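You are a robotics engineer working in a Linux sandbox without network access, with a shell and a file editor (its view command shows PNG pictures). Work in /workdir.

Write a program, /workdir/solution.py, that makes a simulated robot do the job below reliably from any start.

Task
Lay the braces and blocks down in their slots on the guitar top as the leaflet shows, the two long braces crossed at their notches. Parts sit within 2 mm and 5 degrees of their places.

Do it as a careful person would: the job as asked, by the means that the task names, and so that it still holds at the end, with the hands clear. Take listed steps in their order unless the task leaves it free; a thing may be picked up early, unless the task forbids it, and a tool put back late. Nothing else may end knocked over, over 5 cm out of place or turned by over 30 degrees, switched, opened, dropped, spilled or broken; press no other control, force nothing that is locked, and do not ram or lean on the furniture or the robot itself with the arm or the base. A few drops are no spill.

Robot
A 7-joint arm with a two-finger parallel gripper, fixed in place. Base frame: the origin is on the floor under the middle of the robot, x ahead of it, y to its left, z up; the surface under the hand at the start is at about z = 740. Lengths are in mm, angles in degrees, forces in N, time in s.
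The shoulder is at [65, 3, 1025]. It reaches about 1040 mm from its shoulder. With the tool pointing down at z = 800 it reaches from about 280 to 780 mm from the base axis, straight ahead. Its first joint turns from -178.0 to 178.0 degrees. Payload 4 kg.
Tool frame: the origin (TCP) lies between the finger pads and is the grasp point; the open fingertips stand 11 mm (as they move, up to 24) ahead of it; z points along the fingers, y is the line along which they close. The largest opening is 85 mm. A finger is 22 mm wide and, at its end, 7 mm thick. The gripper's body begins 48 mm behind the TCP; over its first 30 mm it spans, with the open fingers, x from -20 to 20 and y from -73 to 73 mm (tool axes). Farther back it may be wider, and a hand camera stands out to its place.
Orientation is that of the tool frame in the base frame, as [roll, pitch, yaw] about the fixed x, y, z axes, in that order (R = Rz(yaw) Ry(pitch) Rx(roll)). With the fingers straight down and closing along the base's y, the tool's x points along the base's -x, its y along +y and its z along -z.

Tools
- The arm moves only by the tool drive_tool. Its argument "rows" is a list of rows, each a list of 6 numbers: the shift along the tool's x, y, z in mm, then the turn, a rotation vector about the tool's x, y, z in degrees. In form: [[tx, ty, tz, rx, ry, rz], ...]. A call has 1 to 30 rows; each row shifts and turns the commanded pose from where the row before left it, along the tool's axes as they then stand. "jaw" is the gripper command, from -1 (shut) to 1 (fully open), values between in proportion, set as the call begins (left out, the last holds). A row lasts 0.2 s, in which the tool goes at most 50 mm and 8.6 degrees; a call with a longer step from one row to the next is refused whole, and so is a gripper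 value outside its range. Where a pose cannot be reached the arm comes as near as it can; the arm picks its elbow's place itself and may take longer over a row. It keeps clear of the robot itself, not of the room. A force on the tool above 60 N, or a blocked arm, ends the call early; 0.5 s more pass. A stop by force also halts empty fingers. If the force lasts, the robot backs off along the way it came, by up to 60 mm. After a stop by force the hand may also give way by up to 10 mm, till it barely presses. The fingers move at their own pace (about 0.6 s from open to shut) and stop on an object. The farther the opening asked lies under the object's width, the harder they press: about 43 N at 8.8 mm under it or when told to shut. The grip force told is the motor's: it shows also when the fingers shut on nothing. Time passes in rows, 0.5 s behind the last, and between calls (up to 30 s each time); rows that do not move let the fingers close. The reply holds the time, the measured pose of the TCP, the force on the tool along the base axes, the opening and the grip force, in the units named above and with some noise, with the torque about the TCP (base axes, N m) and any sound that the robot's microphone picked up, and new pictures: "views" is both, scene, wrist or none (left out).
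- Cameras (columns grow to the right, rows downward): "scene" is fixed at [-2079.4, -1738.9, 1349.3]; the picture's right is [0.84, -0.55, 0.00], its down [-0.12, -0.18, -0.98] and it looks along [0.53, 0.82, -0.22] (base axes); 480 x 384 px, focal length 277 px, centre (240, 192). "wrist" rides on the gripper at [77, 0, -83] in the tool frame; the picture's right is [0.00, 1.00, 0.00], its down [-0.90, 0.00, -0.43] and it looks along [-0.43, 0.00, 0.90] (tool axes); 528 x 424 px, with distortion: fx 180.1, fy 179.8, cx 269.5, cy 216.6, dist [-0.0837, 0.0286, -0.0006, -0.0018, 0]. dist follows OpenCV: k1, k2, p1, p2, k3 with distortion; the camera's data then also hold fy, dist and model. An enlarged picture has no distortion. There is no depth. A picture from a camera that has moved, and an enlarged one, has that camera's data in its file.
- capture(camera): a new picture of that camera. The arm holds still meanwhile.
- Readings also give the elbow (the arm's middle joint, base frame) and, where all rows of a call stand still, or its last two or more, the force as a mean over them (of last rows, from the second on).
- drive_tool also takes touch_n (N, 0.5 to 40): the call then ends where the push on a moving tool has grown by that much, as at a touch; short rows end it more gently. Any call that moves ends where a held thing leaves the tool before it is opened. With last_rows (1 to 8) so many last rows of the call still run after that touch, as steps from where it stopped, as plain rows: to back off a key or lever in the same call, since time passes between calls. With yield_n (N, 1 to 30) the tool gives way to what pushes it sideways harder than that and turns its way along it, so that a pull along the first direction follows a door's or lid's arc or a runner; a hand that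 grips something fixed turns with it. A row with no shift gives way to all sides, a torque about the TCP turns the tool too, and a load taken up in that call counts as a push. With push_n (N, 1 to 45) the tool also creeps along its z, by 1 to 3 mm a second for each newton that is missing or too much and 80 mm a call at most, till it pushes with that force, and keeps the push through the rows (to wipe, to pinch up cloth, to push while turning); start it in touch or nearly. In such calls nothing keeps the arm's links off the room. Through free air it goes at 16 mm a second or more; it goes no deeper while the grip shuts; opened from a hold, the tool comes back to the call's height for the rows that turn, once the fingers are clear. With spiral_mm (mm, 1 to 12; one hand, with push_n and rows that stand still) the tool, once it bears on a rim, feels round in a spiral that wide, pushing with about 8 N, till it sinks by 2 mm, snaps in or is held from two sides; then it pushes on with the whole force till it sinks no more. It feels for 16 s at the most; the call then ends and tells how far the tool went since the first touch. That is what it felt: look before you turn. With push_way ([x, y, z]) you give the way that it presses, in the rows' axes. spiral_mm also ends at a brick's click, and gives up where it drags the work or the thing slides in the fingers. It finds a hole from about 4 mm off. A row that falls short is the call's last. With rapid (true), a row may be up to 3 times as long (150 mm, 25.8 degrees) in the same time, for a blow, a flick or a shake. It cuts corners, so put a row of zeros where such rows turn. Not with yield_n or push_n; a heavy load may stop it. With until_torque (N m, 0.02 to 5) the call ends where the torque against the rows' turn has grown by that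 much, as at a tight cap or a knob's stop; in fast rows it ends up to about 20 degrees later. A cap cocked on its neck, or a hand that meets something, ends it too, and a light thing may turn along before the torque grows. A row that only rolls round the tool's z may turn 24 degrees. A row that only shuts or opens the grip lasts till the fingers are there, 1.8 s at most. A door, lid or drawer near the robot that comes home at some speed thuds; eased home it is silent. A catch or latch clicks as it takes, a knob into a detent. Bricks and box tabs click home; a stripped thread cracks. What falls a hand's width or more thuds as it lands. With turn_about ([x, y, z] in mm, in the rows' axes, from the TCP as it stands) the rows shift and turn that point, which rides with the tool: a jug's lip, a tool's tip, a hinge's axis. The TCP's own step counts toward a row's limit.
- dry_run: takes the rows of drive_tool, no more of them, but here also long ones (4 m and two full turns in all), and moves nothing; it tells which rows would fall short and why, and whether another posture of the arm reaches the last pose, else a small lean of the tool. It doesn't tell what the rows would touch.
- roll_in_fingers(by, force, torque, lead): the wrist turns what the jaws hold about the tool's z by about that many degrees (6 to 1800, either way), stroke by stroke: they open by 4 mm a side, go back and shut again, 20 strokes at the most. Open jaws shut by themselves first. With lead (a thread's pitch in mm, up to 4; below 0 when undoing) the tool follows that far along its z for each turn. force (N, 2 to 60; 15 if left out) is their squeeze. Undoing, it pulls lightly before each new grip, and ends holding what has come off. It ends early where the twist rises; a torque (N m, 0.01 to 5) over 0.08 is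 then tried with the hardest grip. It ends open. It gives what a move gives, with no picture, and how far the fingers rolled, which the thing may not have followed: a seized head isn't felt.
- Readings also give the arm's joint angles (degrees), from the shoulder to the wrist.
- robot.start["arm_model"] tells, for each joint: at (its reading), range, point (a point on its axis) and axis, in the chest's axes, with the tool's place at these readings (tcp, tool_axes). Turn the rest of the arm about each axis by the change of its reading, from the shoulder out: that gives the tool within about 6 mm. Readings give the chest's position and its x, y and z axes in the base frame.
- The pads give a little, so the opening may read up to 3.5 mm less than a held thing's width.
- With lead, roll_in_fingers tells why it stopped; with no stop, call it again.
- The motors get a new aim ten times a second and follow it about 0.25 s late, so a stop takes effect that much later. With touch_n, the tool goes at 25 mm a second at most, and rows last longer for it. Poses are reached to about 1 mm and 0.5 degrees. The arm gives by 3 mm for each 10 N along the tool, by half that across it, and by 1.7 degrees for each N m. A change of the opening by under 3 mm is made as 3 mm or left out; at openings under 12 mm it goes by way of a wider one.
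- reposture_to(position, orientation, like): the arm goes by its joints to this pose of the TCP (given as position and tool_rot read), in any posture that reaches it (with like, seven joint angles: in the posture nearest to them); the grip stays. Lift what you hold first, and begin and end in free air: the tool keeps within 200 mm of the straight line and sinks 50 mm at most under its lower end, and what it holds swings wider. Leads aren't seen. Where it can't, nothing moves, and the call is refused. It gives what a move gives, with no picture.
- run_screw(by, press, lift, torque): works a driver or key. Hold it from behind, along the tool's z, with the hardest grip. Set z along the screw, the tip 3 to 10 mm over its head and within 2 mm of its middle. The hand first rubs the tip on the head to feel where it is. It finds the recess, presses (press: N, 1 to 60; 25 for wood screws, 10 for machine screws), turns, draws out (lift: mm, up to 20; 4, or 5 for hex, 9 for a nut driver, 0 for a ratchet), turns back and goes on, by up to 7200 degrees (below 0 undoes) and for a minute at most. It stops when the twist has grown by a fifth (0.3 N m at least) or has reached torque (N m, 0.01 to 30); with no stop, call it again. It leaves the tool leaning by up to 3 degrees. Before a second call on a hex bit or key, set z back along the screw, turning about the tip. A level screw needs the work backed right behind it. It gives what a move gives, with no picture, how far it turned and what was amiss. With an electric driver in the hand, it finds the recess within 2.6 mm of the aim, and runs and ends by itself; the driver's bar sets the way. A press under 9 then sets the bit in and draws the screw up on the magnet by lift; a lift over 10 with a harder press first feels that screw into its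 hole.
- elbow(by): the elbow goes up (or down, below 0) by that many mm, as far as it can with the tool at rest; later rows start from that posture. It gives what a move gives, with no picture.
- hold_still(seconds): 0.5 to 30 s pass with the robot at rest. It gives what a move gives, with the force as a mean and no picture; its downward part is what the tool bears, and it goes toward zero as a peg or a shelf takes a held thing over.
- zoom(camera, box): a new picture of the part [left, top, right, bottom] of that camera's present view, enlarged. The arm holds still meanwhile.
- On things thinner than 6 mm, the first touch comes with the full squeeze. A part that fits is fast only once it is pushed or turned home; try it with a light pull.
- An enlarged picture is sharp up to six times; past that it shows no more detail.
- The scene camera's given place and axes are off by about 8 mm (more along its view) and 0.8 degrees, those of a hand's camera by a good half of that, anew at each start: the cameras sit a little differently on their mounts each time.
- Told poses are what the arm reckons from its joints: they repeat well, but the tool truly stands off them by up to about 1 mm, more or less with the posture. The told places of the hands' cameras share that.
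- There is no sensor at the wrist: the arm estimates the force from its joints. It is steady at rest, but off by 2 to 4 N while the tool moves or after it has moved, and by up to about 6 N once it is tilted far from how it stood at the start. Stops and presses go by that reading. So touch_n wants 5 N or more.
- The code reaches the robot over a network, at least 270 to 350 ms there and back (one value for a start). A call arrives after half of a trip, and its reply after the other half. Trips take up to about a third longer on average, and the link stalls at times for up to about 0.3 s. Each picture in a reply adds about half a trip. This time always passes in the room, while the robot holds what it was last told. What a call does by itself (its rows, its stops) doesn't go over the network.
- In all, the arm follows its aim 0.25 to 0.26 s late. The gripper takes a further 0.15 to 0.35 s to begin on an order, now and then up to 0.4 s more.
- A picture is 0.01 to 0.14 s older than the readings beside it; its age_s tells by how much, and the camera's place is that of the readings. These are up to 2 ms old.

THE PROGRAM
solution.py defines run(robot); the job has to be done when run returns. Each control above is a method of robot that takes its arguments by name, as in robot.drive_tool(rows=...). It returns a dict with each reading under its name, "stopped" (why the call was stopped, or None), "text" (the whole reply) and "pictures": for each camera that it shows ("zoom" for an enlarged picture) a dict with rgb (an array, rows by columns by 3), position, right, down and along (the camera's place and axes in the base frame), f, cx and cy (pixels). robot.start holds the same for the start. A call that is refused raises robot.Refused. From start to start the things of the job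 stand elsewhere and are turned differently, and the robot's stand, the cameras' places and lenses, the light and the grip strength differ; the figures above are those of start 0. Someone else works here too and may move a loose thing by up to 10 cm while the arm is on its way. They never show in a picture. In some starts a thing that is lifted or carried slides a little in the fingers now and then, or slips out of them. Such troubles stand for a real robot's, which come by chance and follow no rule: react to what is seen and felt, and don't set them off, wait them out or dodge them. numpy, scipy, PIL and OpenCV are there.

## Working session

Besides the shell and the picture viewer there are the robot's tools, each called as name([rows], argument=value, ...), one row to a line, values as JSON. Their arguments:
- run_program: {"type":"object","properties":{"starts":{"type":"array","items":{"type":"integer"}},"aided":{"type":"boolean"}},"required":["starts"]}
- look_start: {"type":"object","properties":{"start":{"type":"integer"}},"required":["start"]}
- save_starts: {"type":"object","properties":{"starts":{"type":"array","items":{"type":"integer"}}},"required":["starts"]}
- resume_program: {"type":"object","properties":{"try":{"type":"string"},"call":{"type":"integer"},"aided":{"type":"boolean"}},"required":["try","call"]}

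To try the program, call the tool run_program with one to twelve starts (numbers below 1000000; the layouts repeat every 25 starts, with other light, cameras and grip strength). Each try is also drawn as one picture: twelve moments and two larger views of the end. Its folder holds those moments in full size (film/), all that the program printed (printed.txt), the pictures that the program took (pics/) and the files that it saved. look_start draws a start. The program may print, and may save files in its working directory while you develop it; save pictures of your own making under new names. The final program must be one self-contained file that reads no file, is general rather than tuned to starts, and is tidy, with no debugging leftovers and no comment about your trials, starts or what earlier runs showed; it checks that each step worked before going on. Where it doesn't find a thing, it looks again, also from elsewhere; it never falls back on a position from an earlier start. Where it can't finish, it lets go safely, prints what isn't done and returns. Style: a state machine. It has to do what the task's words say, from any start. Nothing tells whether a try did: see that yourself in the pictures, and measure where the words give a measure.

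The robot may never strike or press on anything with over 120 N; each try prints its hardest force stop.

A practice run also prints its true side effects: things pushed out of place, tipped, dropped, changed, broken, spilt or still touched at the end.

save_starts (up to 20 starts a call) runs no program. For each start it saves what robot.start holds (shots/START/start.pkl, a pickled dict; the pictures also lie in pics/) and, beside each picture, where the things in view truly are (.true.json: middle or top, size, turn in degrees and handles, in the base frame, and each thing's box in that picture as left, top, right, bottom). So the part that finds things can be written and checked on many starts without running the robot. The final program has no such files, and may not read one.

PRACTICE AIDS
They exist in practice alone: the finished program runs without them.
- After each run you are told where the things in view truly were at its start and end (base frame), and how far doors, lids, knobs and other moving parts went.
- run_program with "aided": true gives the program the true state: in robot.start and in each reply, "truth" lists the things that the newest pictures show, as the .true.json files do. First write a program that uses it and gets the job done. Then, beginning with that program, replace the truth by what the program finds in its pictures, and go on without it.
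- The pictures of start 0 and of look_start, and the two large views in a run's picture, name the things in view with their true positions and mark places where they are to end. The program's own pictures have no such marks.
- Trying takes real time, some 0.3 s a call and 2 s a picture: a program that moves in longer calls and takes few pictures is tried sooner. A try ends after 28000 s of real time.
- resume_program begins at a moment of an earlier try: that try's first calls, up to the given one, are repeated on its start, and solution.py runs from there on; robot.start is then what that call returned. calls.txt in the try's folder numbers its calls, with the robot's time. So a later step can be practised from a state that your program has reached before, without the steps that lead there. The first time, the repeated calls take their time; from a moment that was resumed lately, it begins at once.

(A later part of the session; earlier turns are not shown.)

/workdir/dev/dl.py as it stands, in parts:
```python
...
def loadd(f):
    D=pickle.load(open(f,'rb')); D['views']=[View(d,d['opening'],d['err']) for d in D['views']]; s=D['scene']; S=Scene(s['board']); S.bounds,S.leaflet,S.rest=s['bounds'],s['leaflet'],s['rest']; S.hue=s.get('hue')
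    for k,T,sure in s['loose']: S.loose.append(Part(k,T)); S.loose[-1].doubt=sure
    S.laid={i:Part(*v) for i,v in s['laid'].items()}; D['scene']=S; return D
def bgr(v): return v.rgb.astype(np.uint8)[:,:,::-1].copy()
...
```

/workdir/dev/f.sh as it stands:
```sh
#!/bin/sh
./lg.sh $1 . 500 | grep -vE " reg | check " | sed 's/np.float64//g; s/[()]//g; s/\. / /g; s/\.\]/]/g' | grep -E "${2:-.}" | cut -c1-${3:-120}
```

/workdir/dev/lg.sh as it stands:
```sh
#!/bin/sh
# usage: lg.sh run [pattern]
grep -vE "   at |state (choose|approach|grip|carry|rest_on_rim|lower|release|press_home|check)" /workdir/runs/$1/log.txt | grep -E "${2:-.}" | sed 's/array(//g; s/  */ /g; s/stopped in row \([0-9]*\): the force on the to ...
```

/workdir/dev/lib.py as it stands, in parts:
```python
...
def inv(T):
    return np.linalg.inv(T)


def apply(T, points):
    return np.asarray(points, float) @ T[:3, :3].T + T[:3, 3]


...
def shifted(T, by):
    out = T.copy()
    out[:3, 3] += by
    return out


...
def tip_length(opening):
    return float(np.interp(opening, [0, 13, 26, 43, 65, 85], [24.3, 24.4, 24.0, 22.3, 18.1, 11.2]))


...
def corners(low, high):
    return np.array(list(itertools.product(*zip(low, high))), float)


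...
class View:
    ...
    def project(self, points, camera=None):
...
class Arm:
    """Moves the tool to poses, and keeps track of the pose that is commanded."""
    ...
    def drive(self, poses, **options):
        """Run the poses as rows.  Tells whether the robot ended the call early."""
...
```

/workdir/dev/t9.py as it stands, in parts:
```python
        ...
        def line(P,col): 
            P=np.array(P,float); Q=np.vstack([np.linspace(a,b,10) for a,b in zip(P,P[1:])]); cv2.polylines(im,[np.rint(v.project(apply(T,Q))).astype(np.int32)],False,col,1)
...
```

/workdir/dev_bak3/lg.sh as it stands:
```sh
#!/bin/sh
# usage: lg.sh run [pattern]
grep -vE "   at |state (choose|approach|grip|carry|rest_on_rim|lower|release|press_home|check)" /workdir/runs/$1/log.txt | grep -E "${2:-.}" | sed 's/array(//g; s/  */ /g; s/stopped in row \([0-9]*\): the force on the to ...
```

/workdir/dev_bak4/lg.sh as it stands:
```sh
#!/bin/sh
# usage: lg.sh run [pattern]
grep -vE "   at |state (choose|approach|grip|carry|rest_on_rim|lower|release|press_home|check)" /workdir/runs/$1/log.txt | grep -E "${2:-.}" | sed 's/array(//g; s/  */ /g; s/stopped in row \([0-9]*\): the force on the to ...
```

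run_program(starts=[5,7], aided=true)

```text
start 5: the program ran to its end; ended at 563 s after 247 calls; force stops 0; side effects: none; picture: runs/032_start5/film.png
truly, at the start (base frame, mm): long lower brace middle [295.0, 556.0, 748.0], turned -144.0 degrees; long upper brace middle [615.0, 86.0, 748.0], turned 39.0 degrees; thick brace middle [231.0, 563.0, 749.0], turned 47.0 degrees; tone bar middle [681.0, -71.0, 747.0], turned 155.0 degrees; tone bar middle [857.0, 253.0, 747.0], turned 92.0 degrees; short brace middle [476.0, 23.0, 745.0], turned 60.0 degrees; short brace middle [671.0, 219.0, 745.0], turned 35.0 degrees; neck block middle [856.0, 27.0, 760.0], turned -19.0 degrees; tail block middle [781.0, 17.0, 760.0], turned 133.0 degrees; square cleat middle [682.0, 17.0, 743.0], turned 27.0 degrees; bracing leaflet middle [637.0, 501.0, 873.0], turned -41.0 degrees
truly, at the end (base frame, mm): long lower brace middle [295.0, 556.0, 748.0], turned -144.0 degrees; long upper brace middle [615.0, 86.0, 748.0], turned 39.0 degrees; thick brace middle [231.0, 563.0, 749.0], turned 47.0 degrees; tone bar middle [661.0, 239.0, 744.0], turned -135.0 degrees; tone bar middle [857.0, 253.0, 747.0], turned 92.0 degrees; short brace middle [476.0, 23.0, 745.0], turned 60.0 degrees; short brace middle [667.0, 59.0, 745.0], turned 15.0 degrees; short brace middle [725.0, 110.0, 745.0], turned 28.0 degrees; neck block middle [856.0, 27.0, 760.0], turned -19.0 degrees; tail block middle [781.0, 17.0, 760.0], turned 133.0 degrees; square cleat middle [682.0, 17.0, 743.0], turned 27.0 degrees; bracing leaflet middle [637.0, 501.0, 873.0], turned -41.0 degrees

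start 7: the program ran to its end; ended at 748 s after 330 calls; force stops 0; side effects: none; picture: runs/032_start7/film.png
truly, at the start (base frame, mm): long lower brace middle [152.0, 503.0, 748.0], turned 49.0 degrees; long upper brace middle [578.0, 125.0, 748.0], turned 39.0 degrees; thick brace middle [187.0, 602.0, 749.0], turned 45.0 degrees; tone bar middle [416.0, 32.0, 747.0], turned 137.0 degrees; tone bar middle [624.0, 46.0, 747.0], turned 45.0 degrees; short brace middle [507.0, 123.0, 745.0], turned 38.0 degrees; short brace middle [43.0, 557.0, 745.0], turned 80.0 degrees; short brace middle [136.0, 616.0, 745.0], turned 38.0 degrees; short brace middle [706.0, 271.0, 745.0], turned 32.0 degrees; short brace middle [83.0, 639.0, 745.0], turned 25.0 degrees; flat strip middle [303.0, 735.0, 744.0], turned 153.0 degrees; neck block middle [840.0, 168.0, 760.0], turned -159.0 degrees; tail block middle [735.0, 148.0, 760.0], turned -147.0 degrees; bridge plate middle [37.0, 472.0, 752.0], turned 37.0 degrees; plate rest middle [37.0, 472.0, 745.0], turned 37.0 degrees
truly, at the end (base frame, mm): long lower brace middle [152.0, 503.0, 748.0], turned 49.0 degrees; long upper brace middle [578.0, 125.0, 748.0], turned 39.0 degrees; tone bar middle [631.0, 279.0, 744.0], turned 45.0 degrees; tone bar middle [624.0, 46.0, 747.0], turned 45.0 degrees; short brace middle [507.0, 123.0, 745.0], turned 38.0 degrees; short brace middle [551.0, 174.0, 745.0], turned 42.0 degrees; neck block middle [840.0, 168.0, 760.0], turned -159.0 degrees; tail block middle [735.0, 148.0, 760.0], turned -147.0 degrees; bracing leaflet middle [633.0, 551.0, 873.0], turned -47.0 degrees
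```

```bash
cd /workdir/dev && for s in 5 7; do ./f.sh 032_start$s "RESULT|pushed|arc|TROUBLE|RESET" 150; done
```

```text
 93.5 pushed [ 0.43 -0.08 -0.2 -0.1 -0.3 0.42] None 
 96.1 arc [0.1, 0.9, 0.5] None 
 184.2 pushed True [ 3.8 0.22 -0.3 ] [2.6, -1.1, 0.7] 
 189.0 arc [-12.2 0.8 -4.9] [1.8, -1.8, 0.6] None 
 198.9 RESULT {'under': 3, 'pre': 1.2, 'dz': -2.5, 'to': 90} [ 0 -1 -0] -1.0 [ 136.9 -230.3 4 ] 
 218.9 pushed True [ 3.65 0.46 -1.4 ] [0.7, -1.9, -0.3] 
 223.1 arc [-10.2 -0.4 -7.8] [2.1, -0.2, 1.4] None 
 238.3 RESULT {'under': 3, 'pre': 1.2, 'dz': -0.5, 'to': 80} [0 0 1] 0.0 [ 136.5 -225.5 6.5] 
 256.0 RESET 
 282.6 pushed True [ 3.4 0.48 -0.8 ] [1.7, -0.2, 1.3] 
 286.7 arc [-13.1 -0.1 -7 ] [4.4, -3.0, -1.1] None 
 302.0 RESULT {'under': 3, 'force': 8, 'rows': 16, 'dz': 0} [ 0 -1 -0] -1.0 [ 134.5 -229.1 4.3] 
 321.0 pushed True [ 3.16 -0.09 -0.39] [1.4, -0.3, 0.1] 
 325.3 arc [-7 -0.2 -8.7] [1.5, -0.9, 0.9] None 
 340.4 RESULT {'under': 5, 'pre': 1.2, 'dz': -1.5, 'to': 80} [-0 -1 0] -1.0 [ 134.1 -236.1 4.4] 
 360.1 pushed True [ 3.55 0.68 -1.61] [1.7, -1.1, 0.6] 
 364.7 arc [-11.7 -2.4 -9.3] [3.2, -1.7, 6.5] None 
 373.6 RESULT {'under': 3, 'pre': 1.2, 'dz': -2.5, 'to': 90} [-0 -0 1] 0.0 [ 134.4 -225.6 6.5] 
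 390.8 RESET 
 417.0 pushed True [ 3.39 0.45 -0.2 ] [1.1, -1.4, -0.3] 
 421.3 arc [-9.8 -1.3 -8.5] [0.1, -0.3, 2.2] None 
 436.4 RESULT {'under': 3, 'pre': 1.2, 'dz': -0.5, 'to': 80} [-0 0 1] 0.0 [ 133.9 -225.3 6.5] 
 453.4 RESET 
 479.7 pushed True [ 3.63 -0.28 -0.9 ] [1.5, -2.3, 0.7] 
 483.8 arc [-13.1 0.1 -6.6] [4.3, -3.0, -1.8] None 
 499.4 RESULT {'under': 3, 'force': 8, 'rows': 16, 'dz': 0} [ 0 -1 -0] -1.0 [ 133.2 -234.6 4 ] 
 518.7 pushed True [ 3.46 0.57 -0.65] [0.5, -1.0, 1.1] 
 522.9 arc [ -6.2 -0.9 -10.3] [1.1, -1.5, 3.2] None 
 537.9 RESULT {'under': 5, 'pre': 1.2, 'dz': -1.5, 'to': 80} [-0 0 1] 0.0 [ 133 -225.4 6.4] 
 555.1 RESET 
 90.6 pushed [-0.13 0.69 0.3 0 0.2 -0.1 ] None 
 93.3 arc [1.2, -0.4, 0.7] None 
 185.3 pushed True [ 4.27 0.5 -0.7 ] [0.6, -1.6, 0.2] 
 190.1 arc [-10.5 -1 -7.6] [1.6, -0.6, 4.2] None 
 199.0 RESULT {'under': 3, 'pre': 1.2, 'dz': -2.5, 'to': 90} [-0 -0 1] 0.0 [ 138.1 -225.8 6.5] 
 216.1 RESET 
 242.2 pushed True [ 4.02 -0.03 -1.3 ] [0.1, -0.5, 0.8] 
 246.4 arc [-5 0.2 -7.7] [4.9, -5.1, 0.9] None 
 261.6 RESULT {'under': 3, 'pre': 1.2, 'dz': -0.5, 'to': 80} [-0 1 -0.1] 1.0 [ 137.9 -231.5 4.2] 
 285.6 pushed [-0.91 0.18 -3 -0.1 0.2 -0.37] None 
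 285.6 arc [-2.2, -0.3, 7.8] None 
 380.7 RESET 
 469.9 pushed True [ 3.94 0.02 -0.9 ] [-0.6, -0.9, 0.3] 
 473.9 arc [-17.5 0.3 -8 ] [1.9, -0.5, 2.8] None 
 482.8 RESULT {'under': 3, 'force': 8, 'rows': 16, 'dz': 0} [-0 -0 1] 0.0 [ 139.5 -225.7 6.5] 
 500.1 RESET 
 526.7 pushed True [4.38 0.33 0 ] [1.2, -1.9, 1.0] 
 531.0 arc [-6.8 -0.6 -8.4] [0.0, 0.0, 0.5] None 
 546.3 RESULT {'under': 5, 'pre': 1.2, 'dz': -1.5, 'to': 80} [ 0 -1 0] -1.0 [ 140.2 -234.9 4.4] 
 565.3 pushed True [ 4.72 -0.19 -0.04] [1.3, -0.1, 2.2] 
 569.9 arc [-11.1 -0.1 -9.1] [1.2, -2.6, 4.2] None 
 584.5 RESULT {'under': 3, 'pre': 1.2, 'dz': -2.5, 'to': 90} [-0 0 1] 0.0 [ 141 -225.6 6.7] 
 601.4 RESET 
 627.6 pushed True [ 4.23 -0.26 -0.1 ] [1.7, -1.0, 0.2] 
 631.9 arc [-9.5 -0.1 -8 ] [0.0, -0.1, 0.5] None 
 647.1 RESULT {'under': 3, 'pre': 1.2, 'dz': -0.5, 'to': 80} [ 0 -1 0.1] -1.0 [ 139.7 -237.3 4.4] 
 666.8 pushed True [ 4.14 -0.48 -0.27] [1.3, -1.1, 0.2] 
 670.8 arc [-11.9 0.4 -10.1] [1.7, -0.4, 2.7] None 
 685.8 RESULT {'under': 3, 'force': 8, 'rows': 16, 'dz': 0} [-0 0 1] 0.0 [ 139.6 -225.6 6.6] 
 702.5 RESET 
 728.0 pushed True [4.02 0.7 0.1 ] [1.7, -1.1, 0.6] 
 732.3 arc [-6.9 -1 -8.4] [-0.3, -0.1, 0.2] None 
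 747.2 RESULT {'under': 5, 'pre': 1.2, 'dz': -1.5, 'to': 80} [-0 -1 0] -1.0 [ 140.2 -230.1 3.9] 
```

```bash
cd /workdir/dev && python - <<'E'
from dl import *
D=loadd('../runs/028_start16/d080.pkl'); v=D['views'][3]
im=bgr(v); im=np.clip((im/255.)**0.5*255,0,255).astype(np.uint8)
a=cv2.resize(im[180:424,150:450],None,fx=2.5,fy=2.5,interpolation=cv2.INTER_CUBIC)
b=a.copy()
for s in (-1,1):
    P=corners((-11,s*42.5,tip_length(85)-37),(11,s*50,tip_length(85)))
    px=(v.project(apply(v.tool,P))-(150,180)+.5)*2.5
    for i in range(8):
        for j in range(i):
            if (np.abs(P[i]-P[j])>0).sum()==1: cv2.line(b,tuple(px[i].astype(int)),tuple(px[j].astype(int)),(255,0,255))
cv2.imwrite('../pics/a.png',np.hstack([a,b]))
E
```

```text
(no output)
```

View /workdir/pics/a.png

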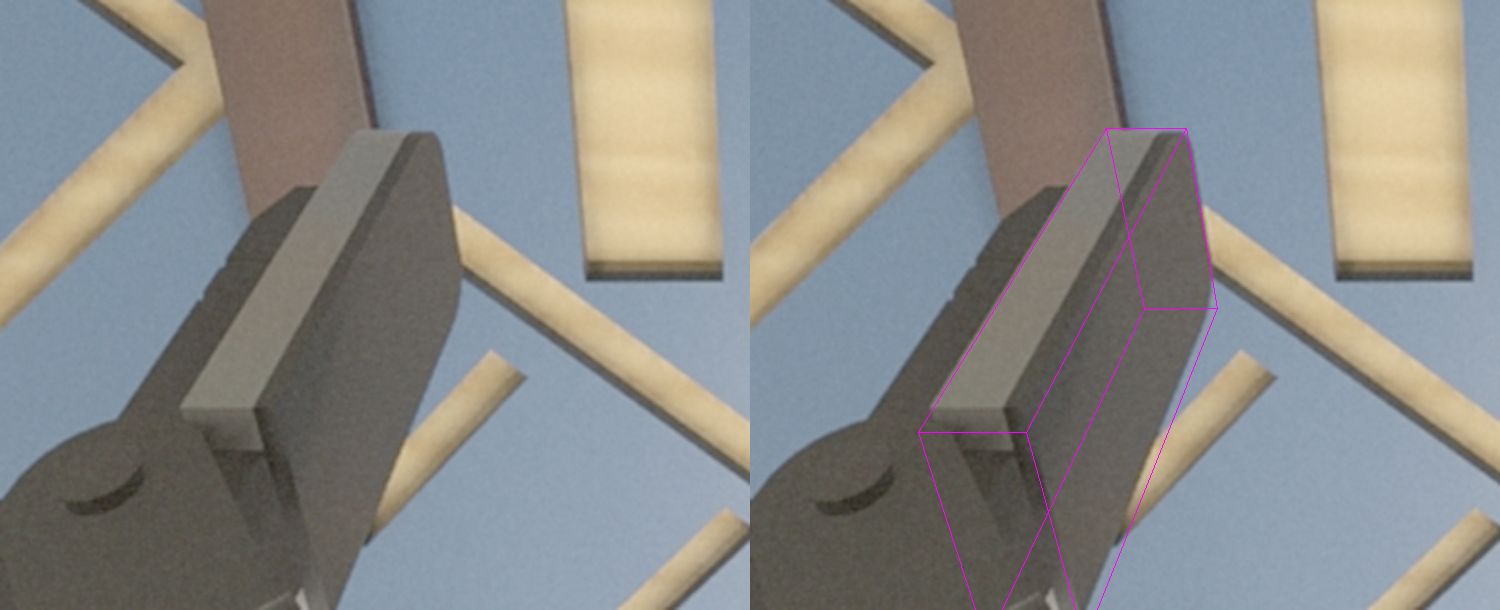

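```bash
cd /workdir/dev && grep -E " 18[0-9]\.[0-9] " ../runs/032_start5/calls.txt; cat > x_roll.py <<'E'
import sys
from dl import *
D=loadd('../runs/032_start5/d001.pkl'); S=D['scene']
open('../solution.py','w').write(open('lib.py').read()+f'''
log=lambda *a,**k:None
def run(robot):
    arm=Arm(robot); B=np.array({S.board.tolist()}); way=B[:3,1]; h,w=8,13
    T=arm.tool.copy(); T[2,3]=B[2,3]+tip_length(0)+5+0.06
    def tell(name):
        r=robot.capture(camera='wrist')
        t=[t for t in r['truth'] if t['name']=='tone bar']; t=min(t,key=lambda t:np.linalg.norm(np.array(t['centre'])-T[:3,3]))
        tip=apply(inv(B),arm.tool[:3,3])+(0,11+221.5,-tip_length(0))
        print(name,'tip',tip[1:].round(1),'part',(apply(inv(B),t['centre'])+(0,221.5,0))[1:].round(1),t.get('tilt'),t['foot_top_z'],'F',(np.array(arm.reply['force'])@B[:3,:3])[1:].round(1))
    tell('0')
'''+sys.stdin.read())
E
python x_roll.py <<'E'
    c=5
    for a in np.radians(np.arange(0,91,10)):
        arm.drive([shifted(T,-way*((h-c)*np.sin(a)+w*(np.cos(a)-1)-1.2)+(0,0,(w-2.5)*np.sin(a)+c*(np.cos(a)-1)))]*2); tell(round(np.degrees(a)))
E
```

```text
83 184.2 s drive_tool
84 189.0 s drive_tool
```

resume_program(try="032_start5", call=83, aided=true)

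```text
start 5: the program ran to its end; ended at 203 s after 21 calls; force stops 0; side effects: none; picture: runs/033_start5/film.png
truly, at the start (base frame, mm): long lower brace middle [295.0, 556.0, 748.0], turned -144.0 degrees; long upper brace middle [615.0, 86.0, 748.0], turned 39.0 degrees; thick brace middle [231.0, 563.0, 749.0], turned 47.0 degrees; tone bar middle [681.0, -71.0, 747.0], turned 155.0 degrees; tone bar middle [857.0, 253.0, 747.0], turned 92.0 degrees; short brace middle [476.0, 23.0, 745.0], turned 60.0 degrees; short brace middle [671.0, 219.0, 745.0], turned 35.0 degrees; neck block middle [856.0, 27.0, 760.0], turned -19.0 degrees; tail block middle [781.0, 17.0, 760.0], turned 133.0 degrees; square cleat middle [682.0, 17.0, 743.0], turned 27.0 degrees; bracing leaflet middle [637.0, 501.0, 873.0], turned -41.0 degrees
truly, at the end (base frame, mm): long lower brace middle [295.0, 556.0, 748.0], turned -144.0 degrees; long upper brace middle [615.0, 86.0, 748.0], turned 39.0 degrees; thick brace middle [231.0, 563.0, 749.0], turned 47.0 degrees; tone bar middle [664.0, 240.0, 744.0], turned -135.0 degrees; short brace middle [667.0, 59.0, 745.0], turned 15.0 degrees; short brace middle [725.0, 110.0, 745.0], turned 28.0 degrees; neck block middle [856.0, 27.0, 760.0], turned -19.0 degrees; tail block middle [781.0, 17.0, 760.0], turned 133.0 degrees; bracing leaflet middle [637.0, 501.0, 873.0], turned -41.0 degrees
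0 tip [-12.5   5.4] part [-6.4  4.4] 90 [740.0, 748.0] F [-2.6  0.7]
0 tip [-12.5   4.7] part [-6.4  4.4] 90 [740.0, 748.0] F [-4.2  0.9]
10 tip [-12.5   5.2] part [-6.4  4.4] 87 [740.0, 749.0] F [-4.6 -0.5]
20 tip [-12.6   7.3] part [-7.1  5.4] 79 [740.0, 751.0] F [-4.2 -0.8]
30 tip [-12.2   9.2] part [-7.1  6.4] 70 [740.0, 752.0] F [-4.9 -0.3]
40 tip [-12.    9.7] part [-7.1  7.4] 66 [741.0, 753.0] F [-6.4 -0.3]
50 tip [-7.7 10. ] part [-10.    4.4] 90 [740.0, 748.0] F [-0.1  0.9]
60 tip [-7.1 10.5] part [-10.    4.4] 90 [740.0, 748.0] F [-0.9  0.9]
70 tip [-4.5 11.4] part [-10.    4.4] 90 [740.0, 748.0] F [-1.6  0.7]
80 tip [-2.7 10.4] part [-10.    4.4] 90 [740.0, 748.0] F [-1.4  1. ]
90 tip [-0.8 10.1] part [-10.    4.4] 90 [740.0, 748.0] F [-1.3 -0.2]
```

```bash
cd /workdir/dev; ls; wc -l p*.py; cat mk.sh; cat p1_geo.py
```

```text
base.py
devlog.py
dl.py
e1.py
e2.py
e3.py
e4.py
e5.py
e6.py
e7.py
e8.py
ed.py
f.sh
g17.npy
hook_drop.py
hook_probe.py
hook_roll.py
hook_roll2.py
lg.sh
lg2.sh
lib.py
mk.sh
p1_geo.py
p2_vis.py
p2b_fit.py
p3_arm.py
p4_scene.py
p5_plan.py
p6_job.py
rim.npy
side.txt
t1.py
t10.py
t11.py
t12.py
t13.py
t14.py
t15.py
t16.py
t17.py
t2.py
t20.py
t21.py
t23.py
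t24.py
t25.py
t26.py
t27.py
t28.py
t29.py
t3.py
t30.py
t31.py
t32.py
t33.py
t34.py
t35.py
t36.py
t37.py
t38.py
t4.py
t40.py
t41.py
t42.py
t43.py
t44.py
t45.py
t46.py
t47.py
t48.py
t49.py
t5.py
t50.py
t6.py
t7.py
t8.py
t9.py
tab.py
v0.py
vars.txt
x_fine.py
x_roll.py
x_survey.py
   231 p1_geo.py
   251 p2_vis.py
    46 p2b_fit.py
   137 p3_arm.py
   346 p4_scene.py
   358 p5_plan.py
   692 p6_job.py
  2061 total
cd /workdir/dev; cat p1_geo.py p2_vis.py p2b_fit.py p3_arm.py p4_scene.py $(ls p5_plan.py p6_job.py 2>/dev/null) > lib.py
cat lib.py devlog.py > ../solution.py
"""Lay the braces and blocks into the template on the guitar top, in the leaflet's order.

The hand camera is calibrated on the template.  Each part is then found on the bench, gripped,
measured in the fingers, lined up over its slot, felt home, let go and looked at again.
Lengths are in mm, angles in degrees, poses are 4 x 4 matrices in the base frame.
"""
import collections
import contextlib
import copy
import functools
import itertools

import cv2
import numpy as np
from scipy import ndimage
from scipy.spatial import ConvexHull
from scipy.spatial.transform import Rotation

# ------------------------------------------------------------------ the kit
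# Board frame: origin on the bench under the mat's middle, x away from the robot, y to the neck.
BENCH_Z = 740.0
BOARD_HALF, BOARD_SHIFT, BOARD_TOP = (162.0, 224.5), 3.0, 12.0
MAT_TOP, SLOT_DEPTH, SLOT_PLAY = 18.7, 3.7, 0.8
SLOT_FLOOR = MAT_TOP - SLOT_DEPTH
MAT_OUTLINE = [(-202.5, 0), (-200, 36), (-190, 75), (-170, 107), (-150, 123), (-120, 136),
               (-90, 140), (-60, 138), (-30, 130), (0, 117), (30, 104), (55, 100), (80, 102),
               (110, 106), (135, 108), (160, 102), (180, 87), (195, 66), (203, 42), (206, 0)]
SOUND_HOLE = (0.0, 82.0, 41.0)
NOTCH_AT, NOTCH_WIDTH = 15.0, 10.8
REST_HEIGHT = 10.0
LEAFLET_HALF, LEAFLET_RIDGE, LEAFLET_HEIGHT = (96.5, 210.0), 48.0, 265.0

# kind: length, width, height, length and end height of the scallops, colour
KINDS = {
    "flat strip": (130, 16, 8, 0, 0, "light"),
    "square cleat": (17, 17, 7, 0, 0, "dark"),
    "bridge plate": (74, 22, 4, 0, 0, "dark"),
    "short brace": (46, 7, 11, 13.8, 4.7, "light"),
    "thick brace": (190, 12, 17, 45, 4.7, "light"),
    "tone bar": (125, 8, 13, 37.5, 4.7, "light"),
    "long lower brace": (290, 9, 16, 45, 4.7, "light"),
    "long upper brace": (290, 9, 16, 45, 4.7, "light"),
    "tail block": (62, 15, 40, 0, 0, "dark"),
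    "neck block": (55, 28, 40, 0, 0, "dark"),
}
LOWER, UPPER, PLATE = "long lower brace", "long upper brace", "bridge plate"

# The slots in the leaflet's order: kind, x, y, heading (for a long brace, towards its notch).
SLOTS = [
    ("flat strip", 0.0, 162.0, 0), ("square cleat", -62.1, -162.8, 45), (PLATE, 0.0, -61.6, 0),
    ("short brace", -52.0, 103.3, 90), ("short brace", 52.0, 103.3, 90),
    ("short brace", -71.0, -20.6, -42), ("short brace", 71.0, -20.6, 42),
    ("short brace", -103.1, -58.6, -42), ("short brace", 103.1, -58.6, 42),
    ("thick brace", 0.0, 138.1, 0), ("tone bar", 18.0, -108.7, -24), ("tone bar", -4.0, -142.7, -24),
    (LOWER, 10.1, -7.9, 132), (UPPER, -10.1, -7.9, 48),
    ("tail block", 0.0, -188.7, 0), ("neck block", 0.0, 189.7, 0),
]

# ------------------------------------------------------------------ the robot
UPPER_ARM, FOREARM, HAND_LENGTH = 421.0, 314.4, 309.5
CAMERA_PLACE, CAMERA_TILT = (76.7, 0.0, -83.5), 25.5
FINGER_HALF, FINGER_THICK = 11.0, 7.5
PICTURE_SIZE = (528, 424)
RELEASE = 6.0


# ------------------------------------------------------------------ poses
def pose(place=(0, 0, 0), yaw=0.0, pitch=0.0, roll=0.0):
    angles = np.radians([yaw, pitch, roll])
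    (cy, cp, cr), (sy, sp, sr) = np.cos(angles), np.sin(angles)
    return np.array([[cy * cp, cy * sp * sr - sy * cr, cy * sp * cr + sy * sr, place[0]],
                     [sy * cp, sy * sp * sr + cy * cr, sy * sp * cr - cy * sr, place[1]],
                     [-sp, cp * sr, cp * cr, place[2]], [0, 0, 0, 1]])


def twist(six):
    """The pose for a shift and a rotation vector."""
    out = np.eye(4)
    out[:3, :3] = cv2.Rodrigues(np.radians(np.asarray(six[3:6], float)))[0]
    out[:3, 3] = six[:3]
    return out


def untwist(T):
    return np.r_[T[:3, 3], Rotation.from_matrix(T[:3, :3]).as_rotvec(degrees=True)]


def inv(T):
    return np.linalg.inv(T)


def apply(T, points):
    return np.asarray(points, float) @ T[:3, :3].T + T[:3, 3]


def heading(T):
    return float(np.degrees(np.arctan2(T[1, 0], T[0, 0])))


def wrap(angle, period=360.0):
    return (angle + period / 2) % period - period / 2


def shifted(T, by):
    out = T.copy()
    out[:3, 3] += by
    return out


def raised(T, by):
    return shifted(T, (0, 0, by))


def moved(T, six):
    """T shifted along, and turned about its own origin in, the base axes."""
    out = shifted(T, six[:3])
    out[:3, :3] = twist(six)[:3, :3] @ T[:3, :3]
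    return out


FLIP = np.diag([1.0, -1.0, -1.0, 1.0])
MOUNT = pose(CAMERA_PLACE, pitch=-CAMERA_TILT) @ pose(yaw=90)


def hand(place, yaw, lean=0.0, roll=0.0):
    """Fingers down, the camera on the side `yaw`; they lean towards that side by `lean`."""
    return pose(place, yaw, -lean, roll) @ FLIP


def hand_angles(T):
    yaw, pitch, roll = Rotation.from_matrix((T @ FLIP)[:3, :3]).as_euler("ZYX", degrees=True)
    return yaw, -pitch, roll


def aimed(target, yaw, lean, distance):
    """The hand's pose that has `target` on the camera's axis at that distance."""
    T = hand((0, 0, 0), yaw, lean)
    return shifted(T, np.asarray(target, float) - apply(T @ MOUNT, (0, 0, distance)))


def tip_length(opening):
    return float(np.interp(opening, [0, 13, 26, 43, 65, 85], [24.3, 24.4, 24.0, 22.3, 18.1, 11.2]))


def solve(residuals, x0, sigma, prior=None, scale=1.0, rounds=4):
    """Robust Gauss-Newton; x is drawn towards `prior` with the spreads `sigma`."""
    x, sigma = np.array(x0, float), np.asarray(sigma, float)
    prior = np.zeros_like(x) if prior is None else prior
    for _ in range(rounds):
        r = residuals(x)
        J = np.stack([(residuals(x + d) - r) / 0.01 for d in 0.01 * np.eye(len(x))], 1)
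        w = 1 / (1 + (r / scale) ** 2) / scale ** 2
        x -= np.linalg.solve(J.T @ (J * w[:, None]) + np.diag(sigma ** -2.0),
                             J.T @ (w * r) + (x - prior) / sigma ** 2)
    return x


# ------------------------------------------------------------------ solids
def corners(low, high):
    return np.array(list(itertools.product(*zip(low, high))), float)


class Shape:
    """A profile in x and z, drawn out along y.  The origin is the middle of its foot."""

    def __init__(self, kind):
        self.length, self.width, self.height, scallop, end, colour = KINDS[kind]
        self.dark, self.scalloped = colour == "dark", scallop > 0
        half, top = self.length / 2, self.height
        rise = [(half - scallop * t, end + (top - end) * t ** 1.5) for t in np.linspace(0, 1, 5)]
        rise = rise if scallop else [(half, top)]
        left, right = NOTCH_AT - NOTCH_WIDTH / 2, NOTCH_AT + NOTCH_WIDTH / 2
        under = [(left, 0), (left, top / 2), (right, top / 2), (right, 0)] if kind == UPPER else []
        over = [(right, top), (right, top / 2), (left, top / 2), (left, top)] if kind == LOWER else []
        self.profile = np.array([(-half, 0)] + under + [(half, 0)] + rise + over
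                                + [(-x, z) for x, z in rise[::-1]], float)
        self.rise = np.array(rise[::-1]).T
        self.size = np.array([self.length, self.width, self.height], float)
        self.corners = corners((-half, -self.width / 2, 0), (half, self.width / 2, top))
        sides = [np.insert(self.profile, 1, s * self.width / 2, axis=1) for s in (-1, 1)]
        count = len(self.profile)
        self.faces = sides + [np.array([sides[0][i - 1], sides[0][i], sides[1][i], sides[1][i - 1]])
                              for i in range(count)]
        self.vertices = np.vstack(sides)
        self._sample_edges(sides)

    def top(self, x):
        return float(np.interp(abs(x), *self.rise))

    def _sample_edges(self, sides):
        """Points on the convex edges, each with its direction and its two faces' normals."""
        steps = np.roll(sides[0], -1, 0) - sides[0]
        normals = np.cross((0, -1, 0), steps) * -1
        normals /= np.linalg.norm(normals, axis=1)[:, None]
        edges = []
        for i, normal in enumerate(normals):
            for side, sign in zip(sides, (-1, 1)):
                edges.append((side[i], side[i] + steps[i], normal, (0, sign, 0)))
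            if normals[i - 1] @ steps[i] < -0.2 * np.linalg.norm(steps[i]):
                edges.append((sides[0][i], sides[1][i], normals[i - 1], normal))
        rows = []
        for a, b, first, second in edges:
            length = np.linalg.norm(b - a)
            count = int(np.ceil(length / (1.0 if length < 30 else 2.5)))
            rows += [np.r_[a + (b - a) * t / length, (b - a) / length, first, second]
                     for t in (np.arange(count) + 0.5) * length / count if 0.7 < t < length - 0.7]
        self.points, self.tangents, self.first, self.second = np.split(np.array(rows), 4, axis=1)


SHAPES = {kind: Shape(kind) for kind in KINDS}
REST_BARS = [corners((x - 5, -17, 0), (x + 5, 17, REST_HEIGHT)) for x in (-22.5, 22.5)]
REST_BARS.append(corners((-22, -10, 0), (22, 10, 4)))
LEAFLET = np.vstack([corners((-LEAFLET_HALF[0], -LEAFLET_HALF[1], 0), (*LEAFLET_HALF, 4)),
                     corners((LEAFLET_RIDGE, -LEAFLET_HALF[1], 0), (LEAFLET_RIDGE + 10, LEAFLET_HALF[1], LEAFLET_HEIGHT))])


def finger_solids(opening, margin=0.0):
    """The gripper as convex point sets in the tool frame."""
    tip, gap, m = tip_length(opening), opening / 2, margin
    solids = [corners((-20 - m, -45 - m, -85), (20 + m, 45 + m, -48 + m))]
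    for s in (-1, 1):
        solids.append(corners((-FINGER_HALF - m, s * (gap - m), tip - 40),
                              (FINGER_HALF + m, s * (gap + FINGER_THICK + m), tip + m)))
        solids.append(corners((-FINGER_HALF - m, s * (gap + 3), tip - 20), (FINGER_HALF + m, s * (gap + 14.3), tip - 5.5)))
        solids.append(np.vstack([
            corners((-14 - m, s * (gap + 3 - m), tip - 24), (14 + m, s * (gap + 14.3 + m), tip - 16 + m)),
            corners((-20 - m, s * (gap + 1 - m), tip - 50), (20 + m, s * (gap + 30 + m), tip - 38)),
            corners((-20 - m, s * 5, -85), (20 + m, s * (max(gap + 32, 58) + m), -70))]))
    return solids
```

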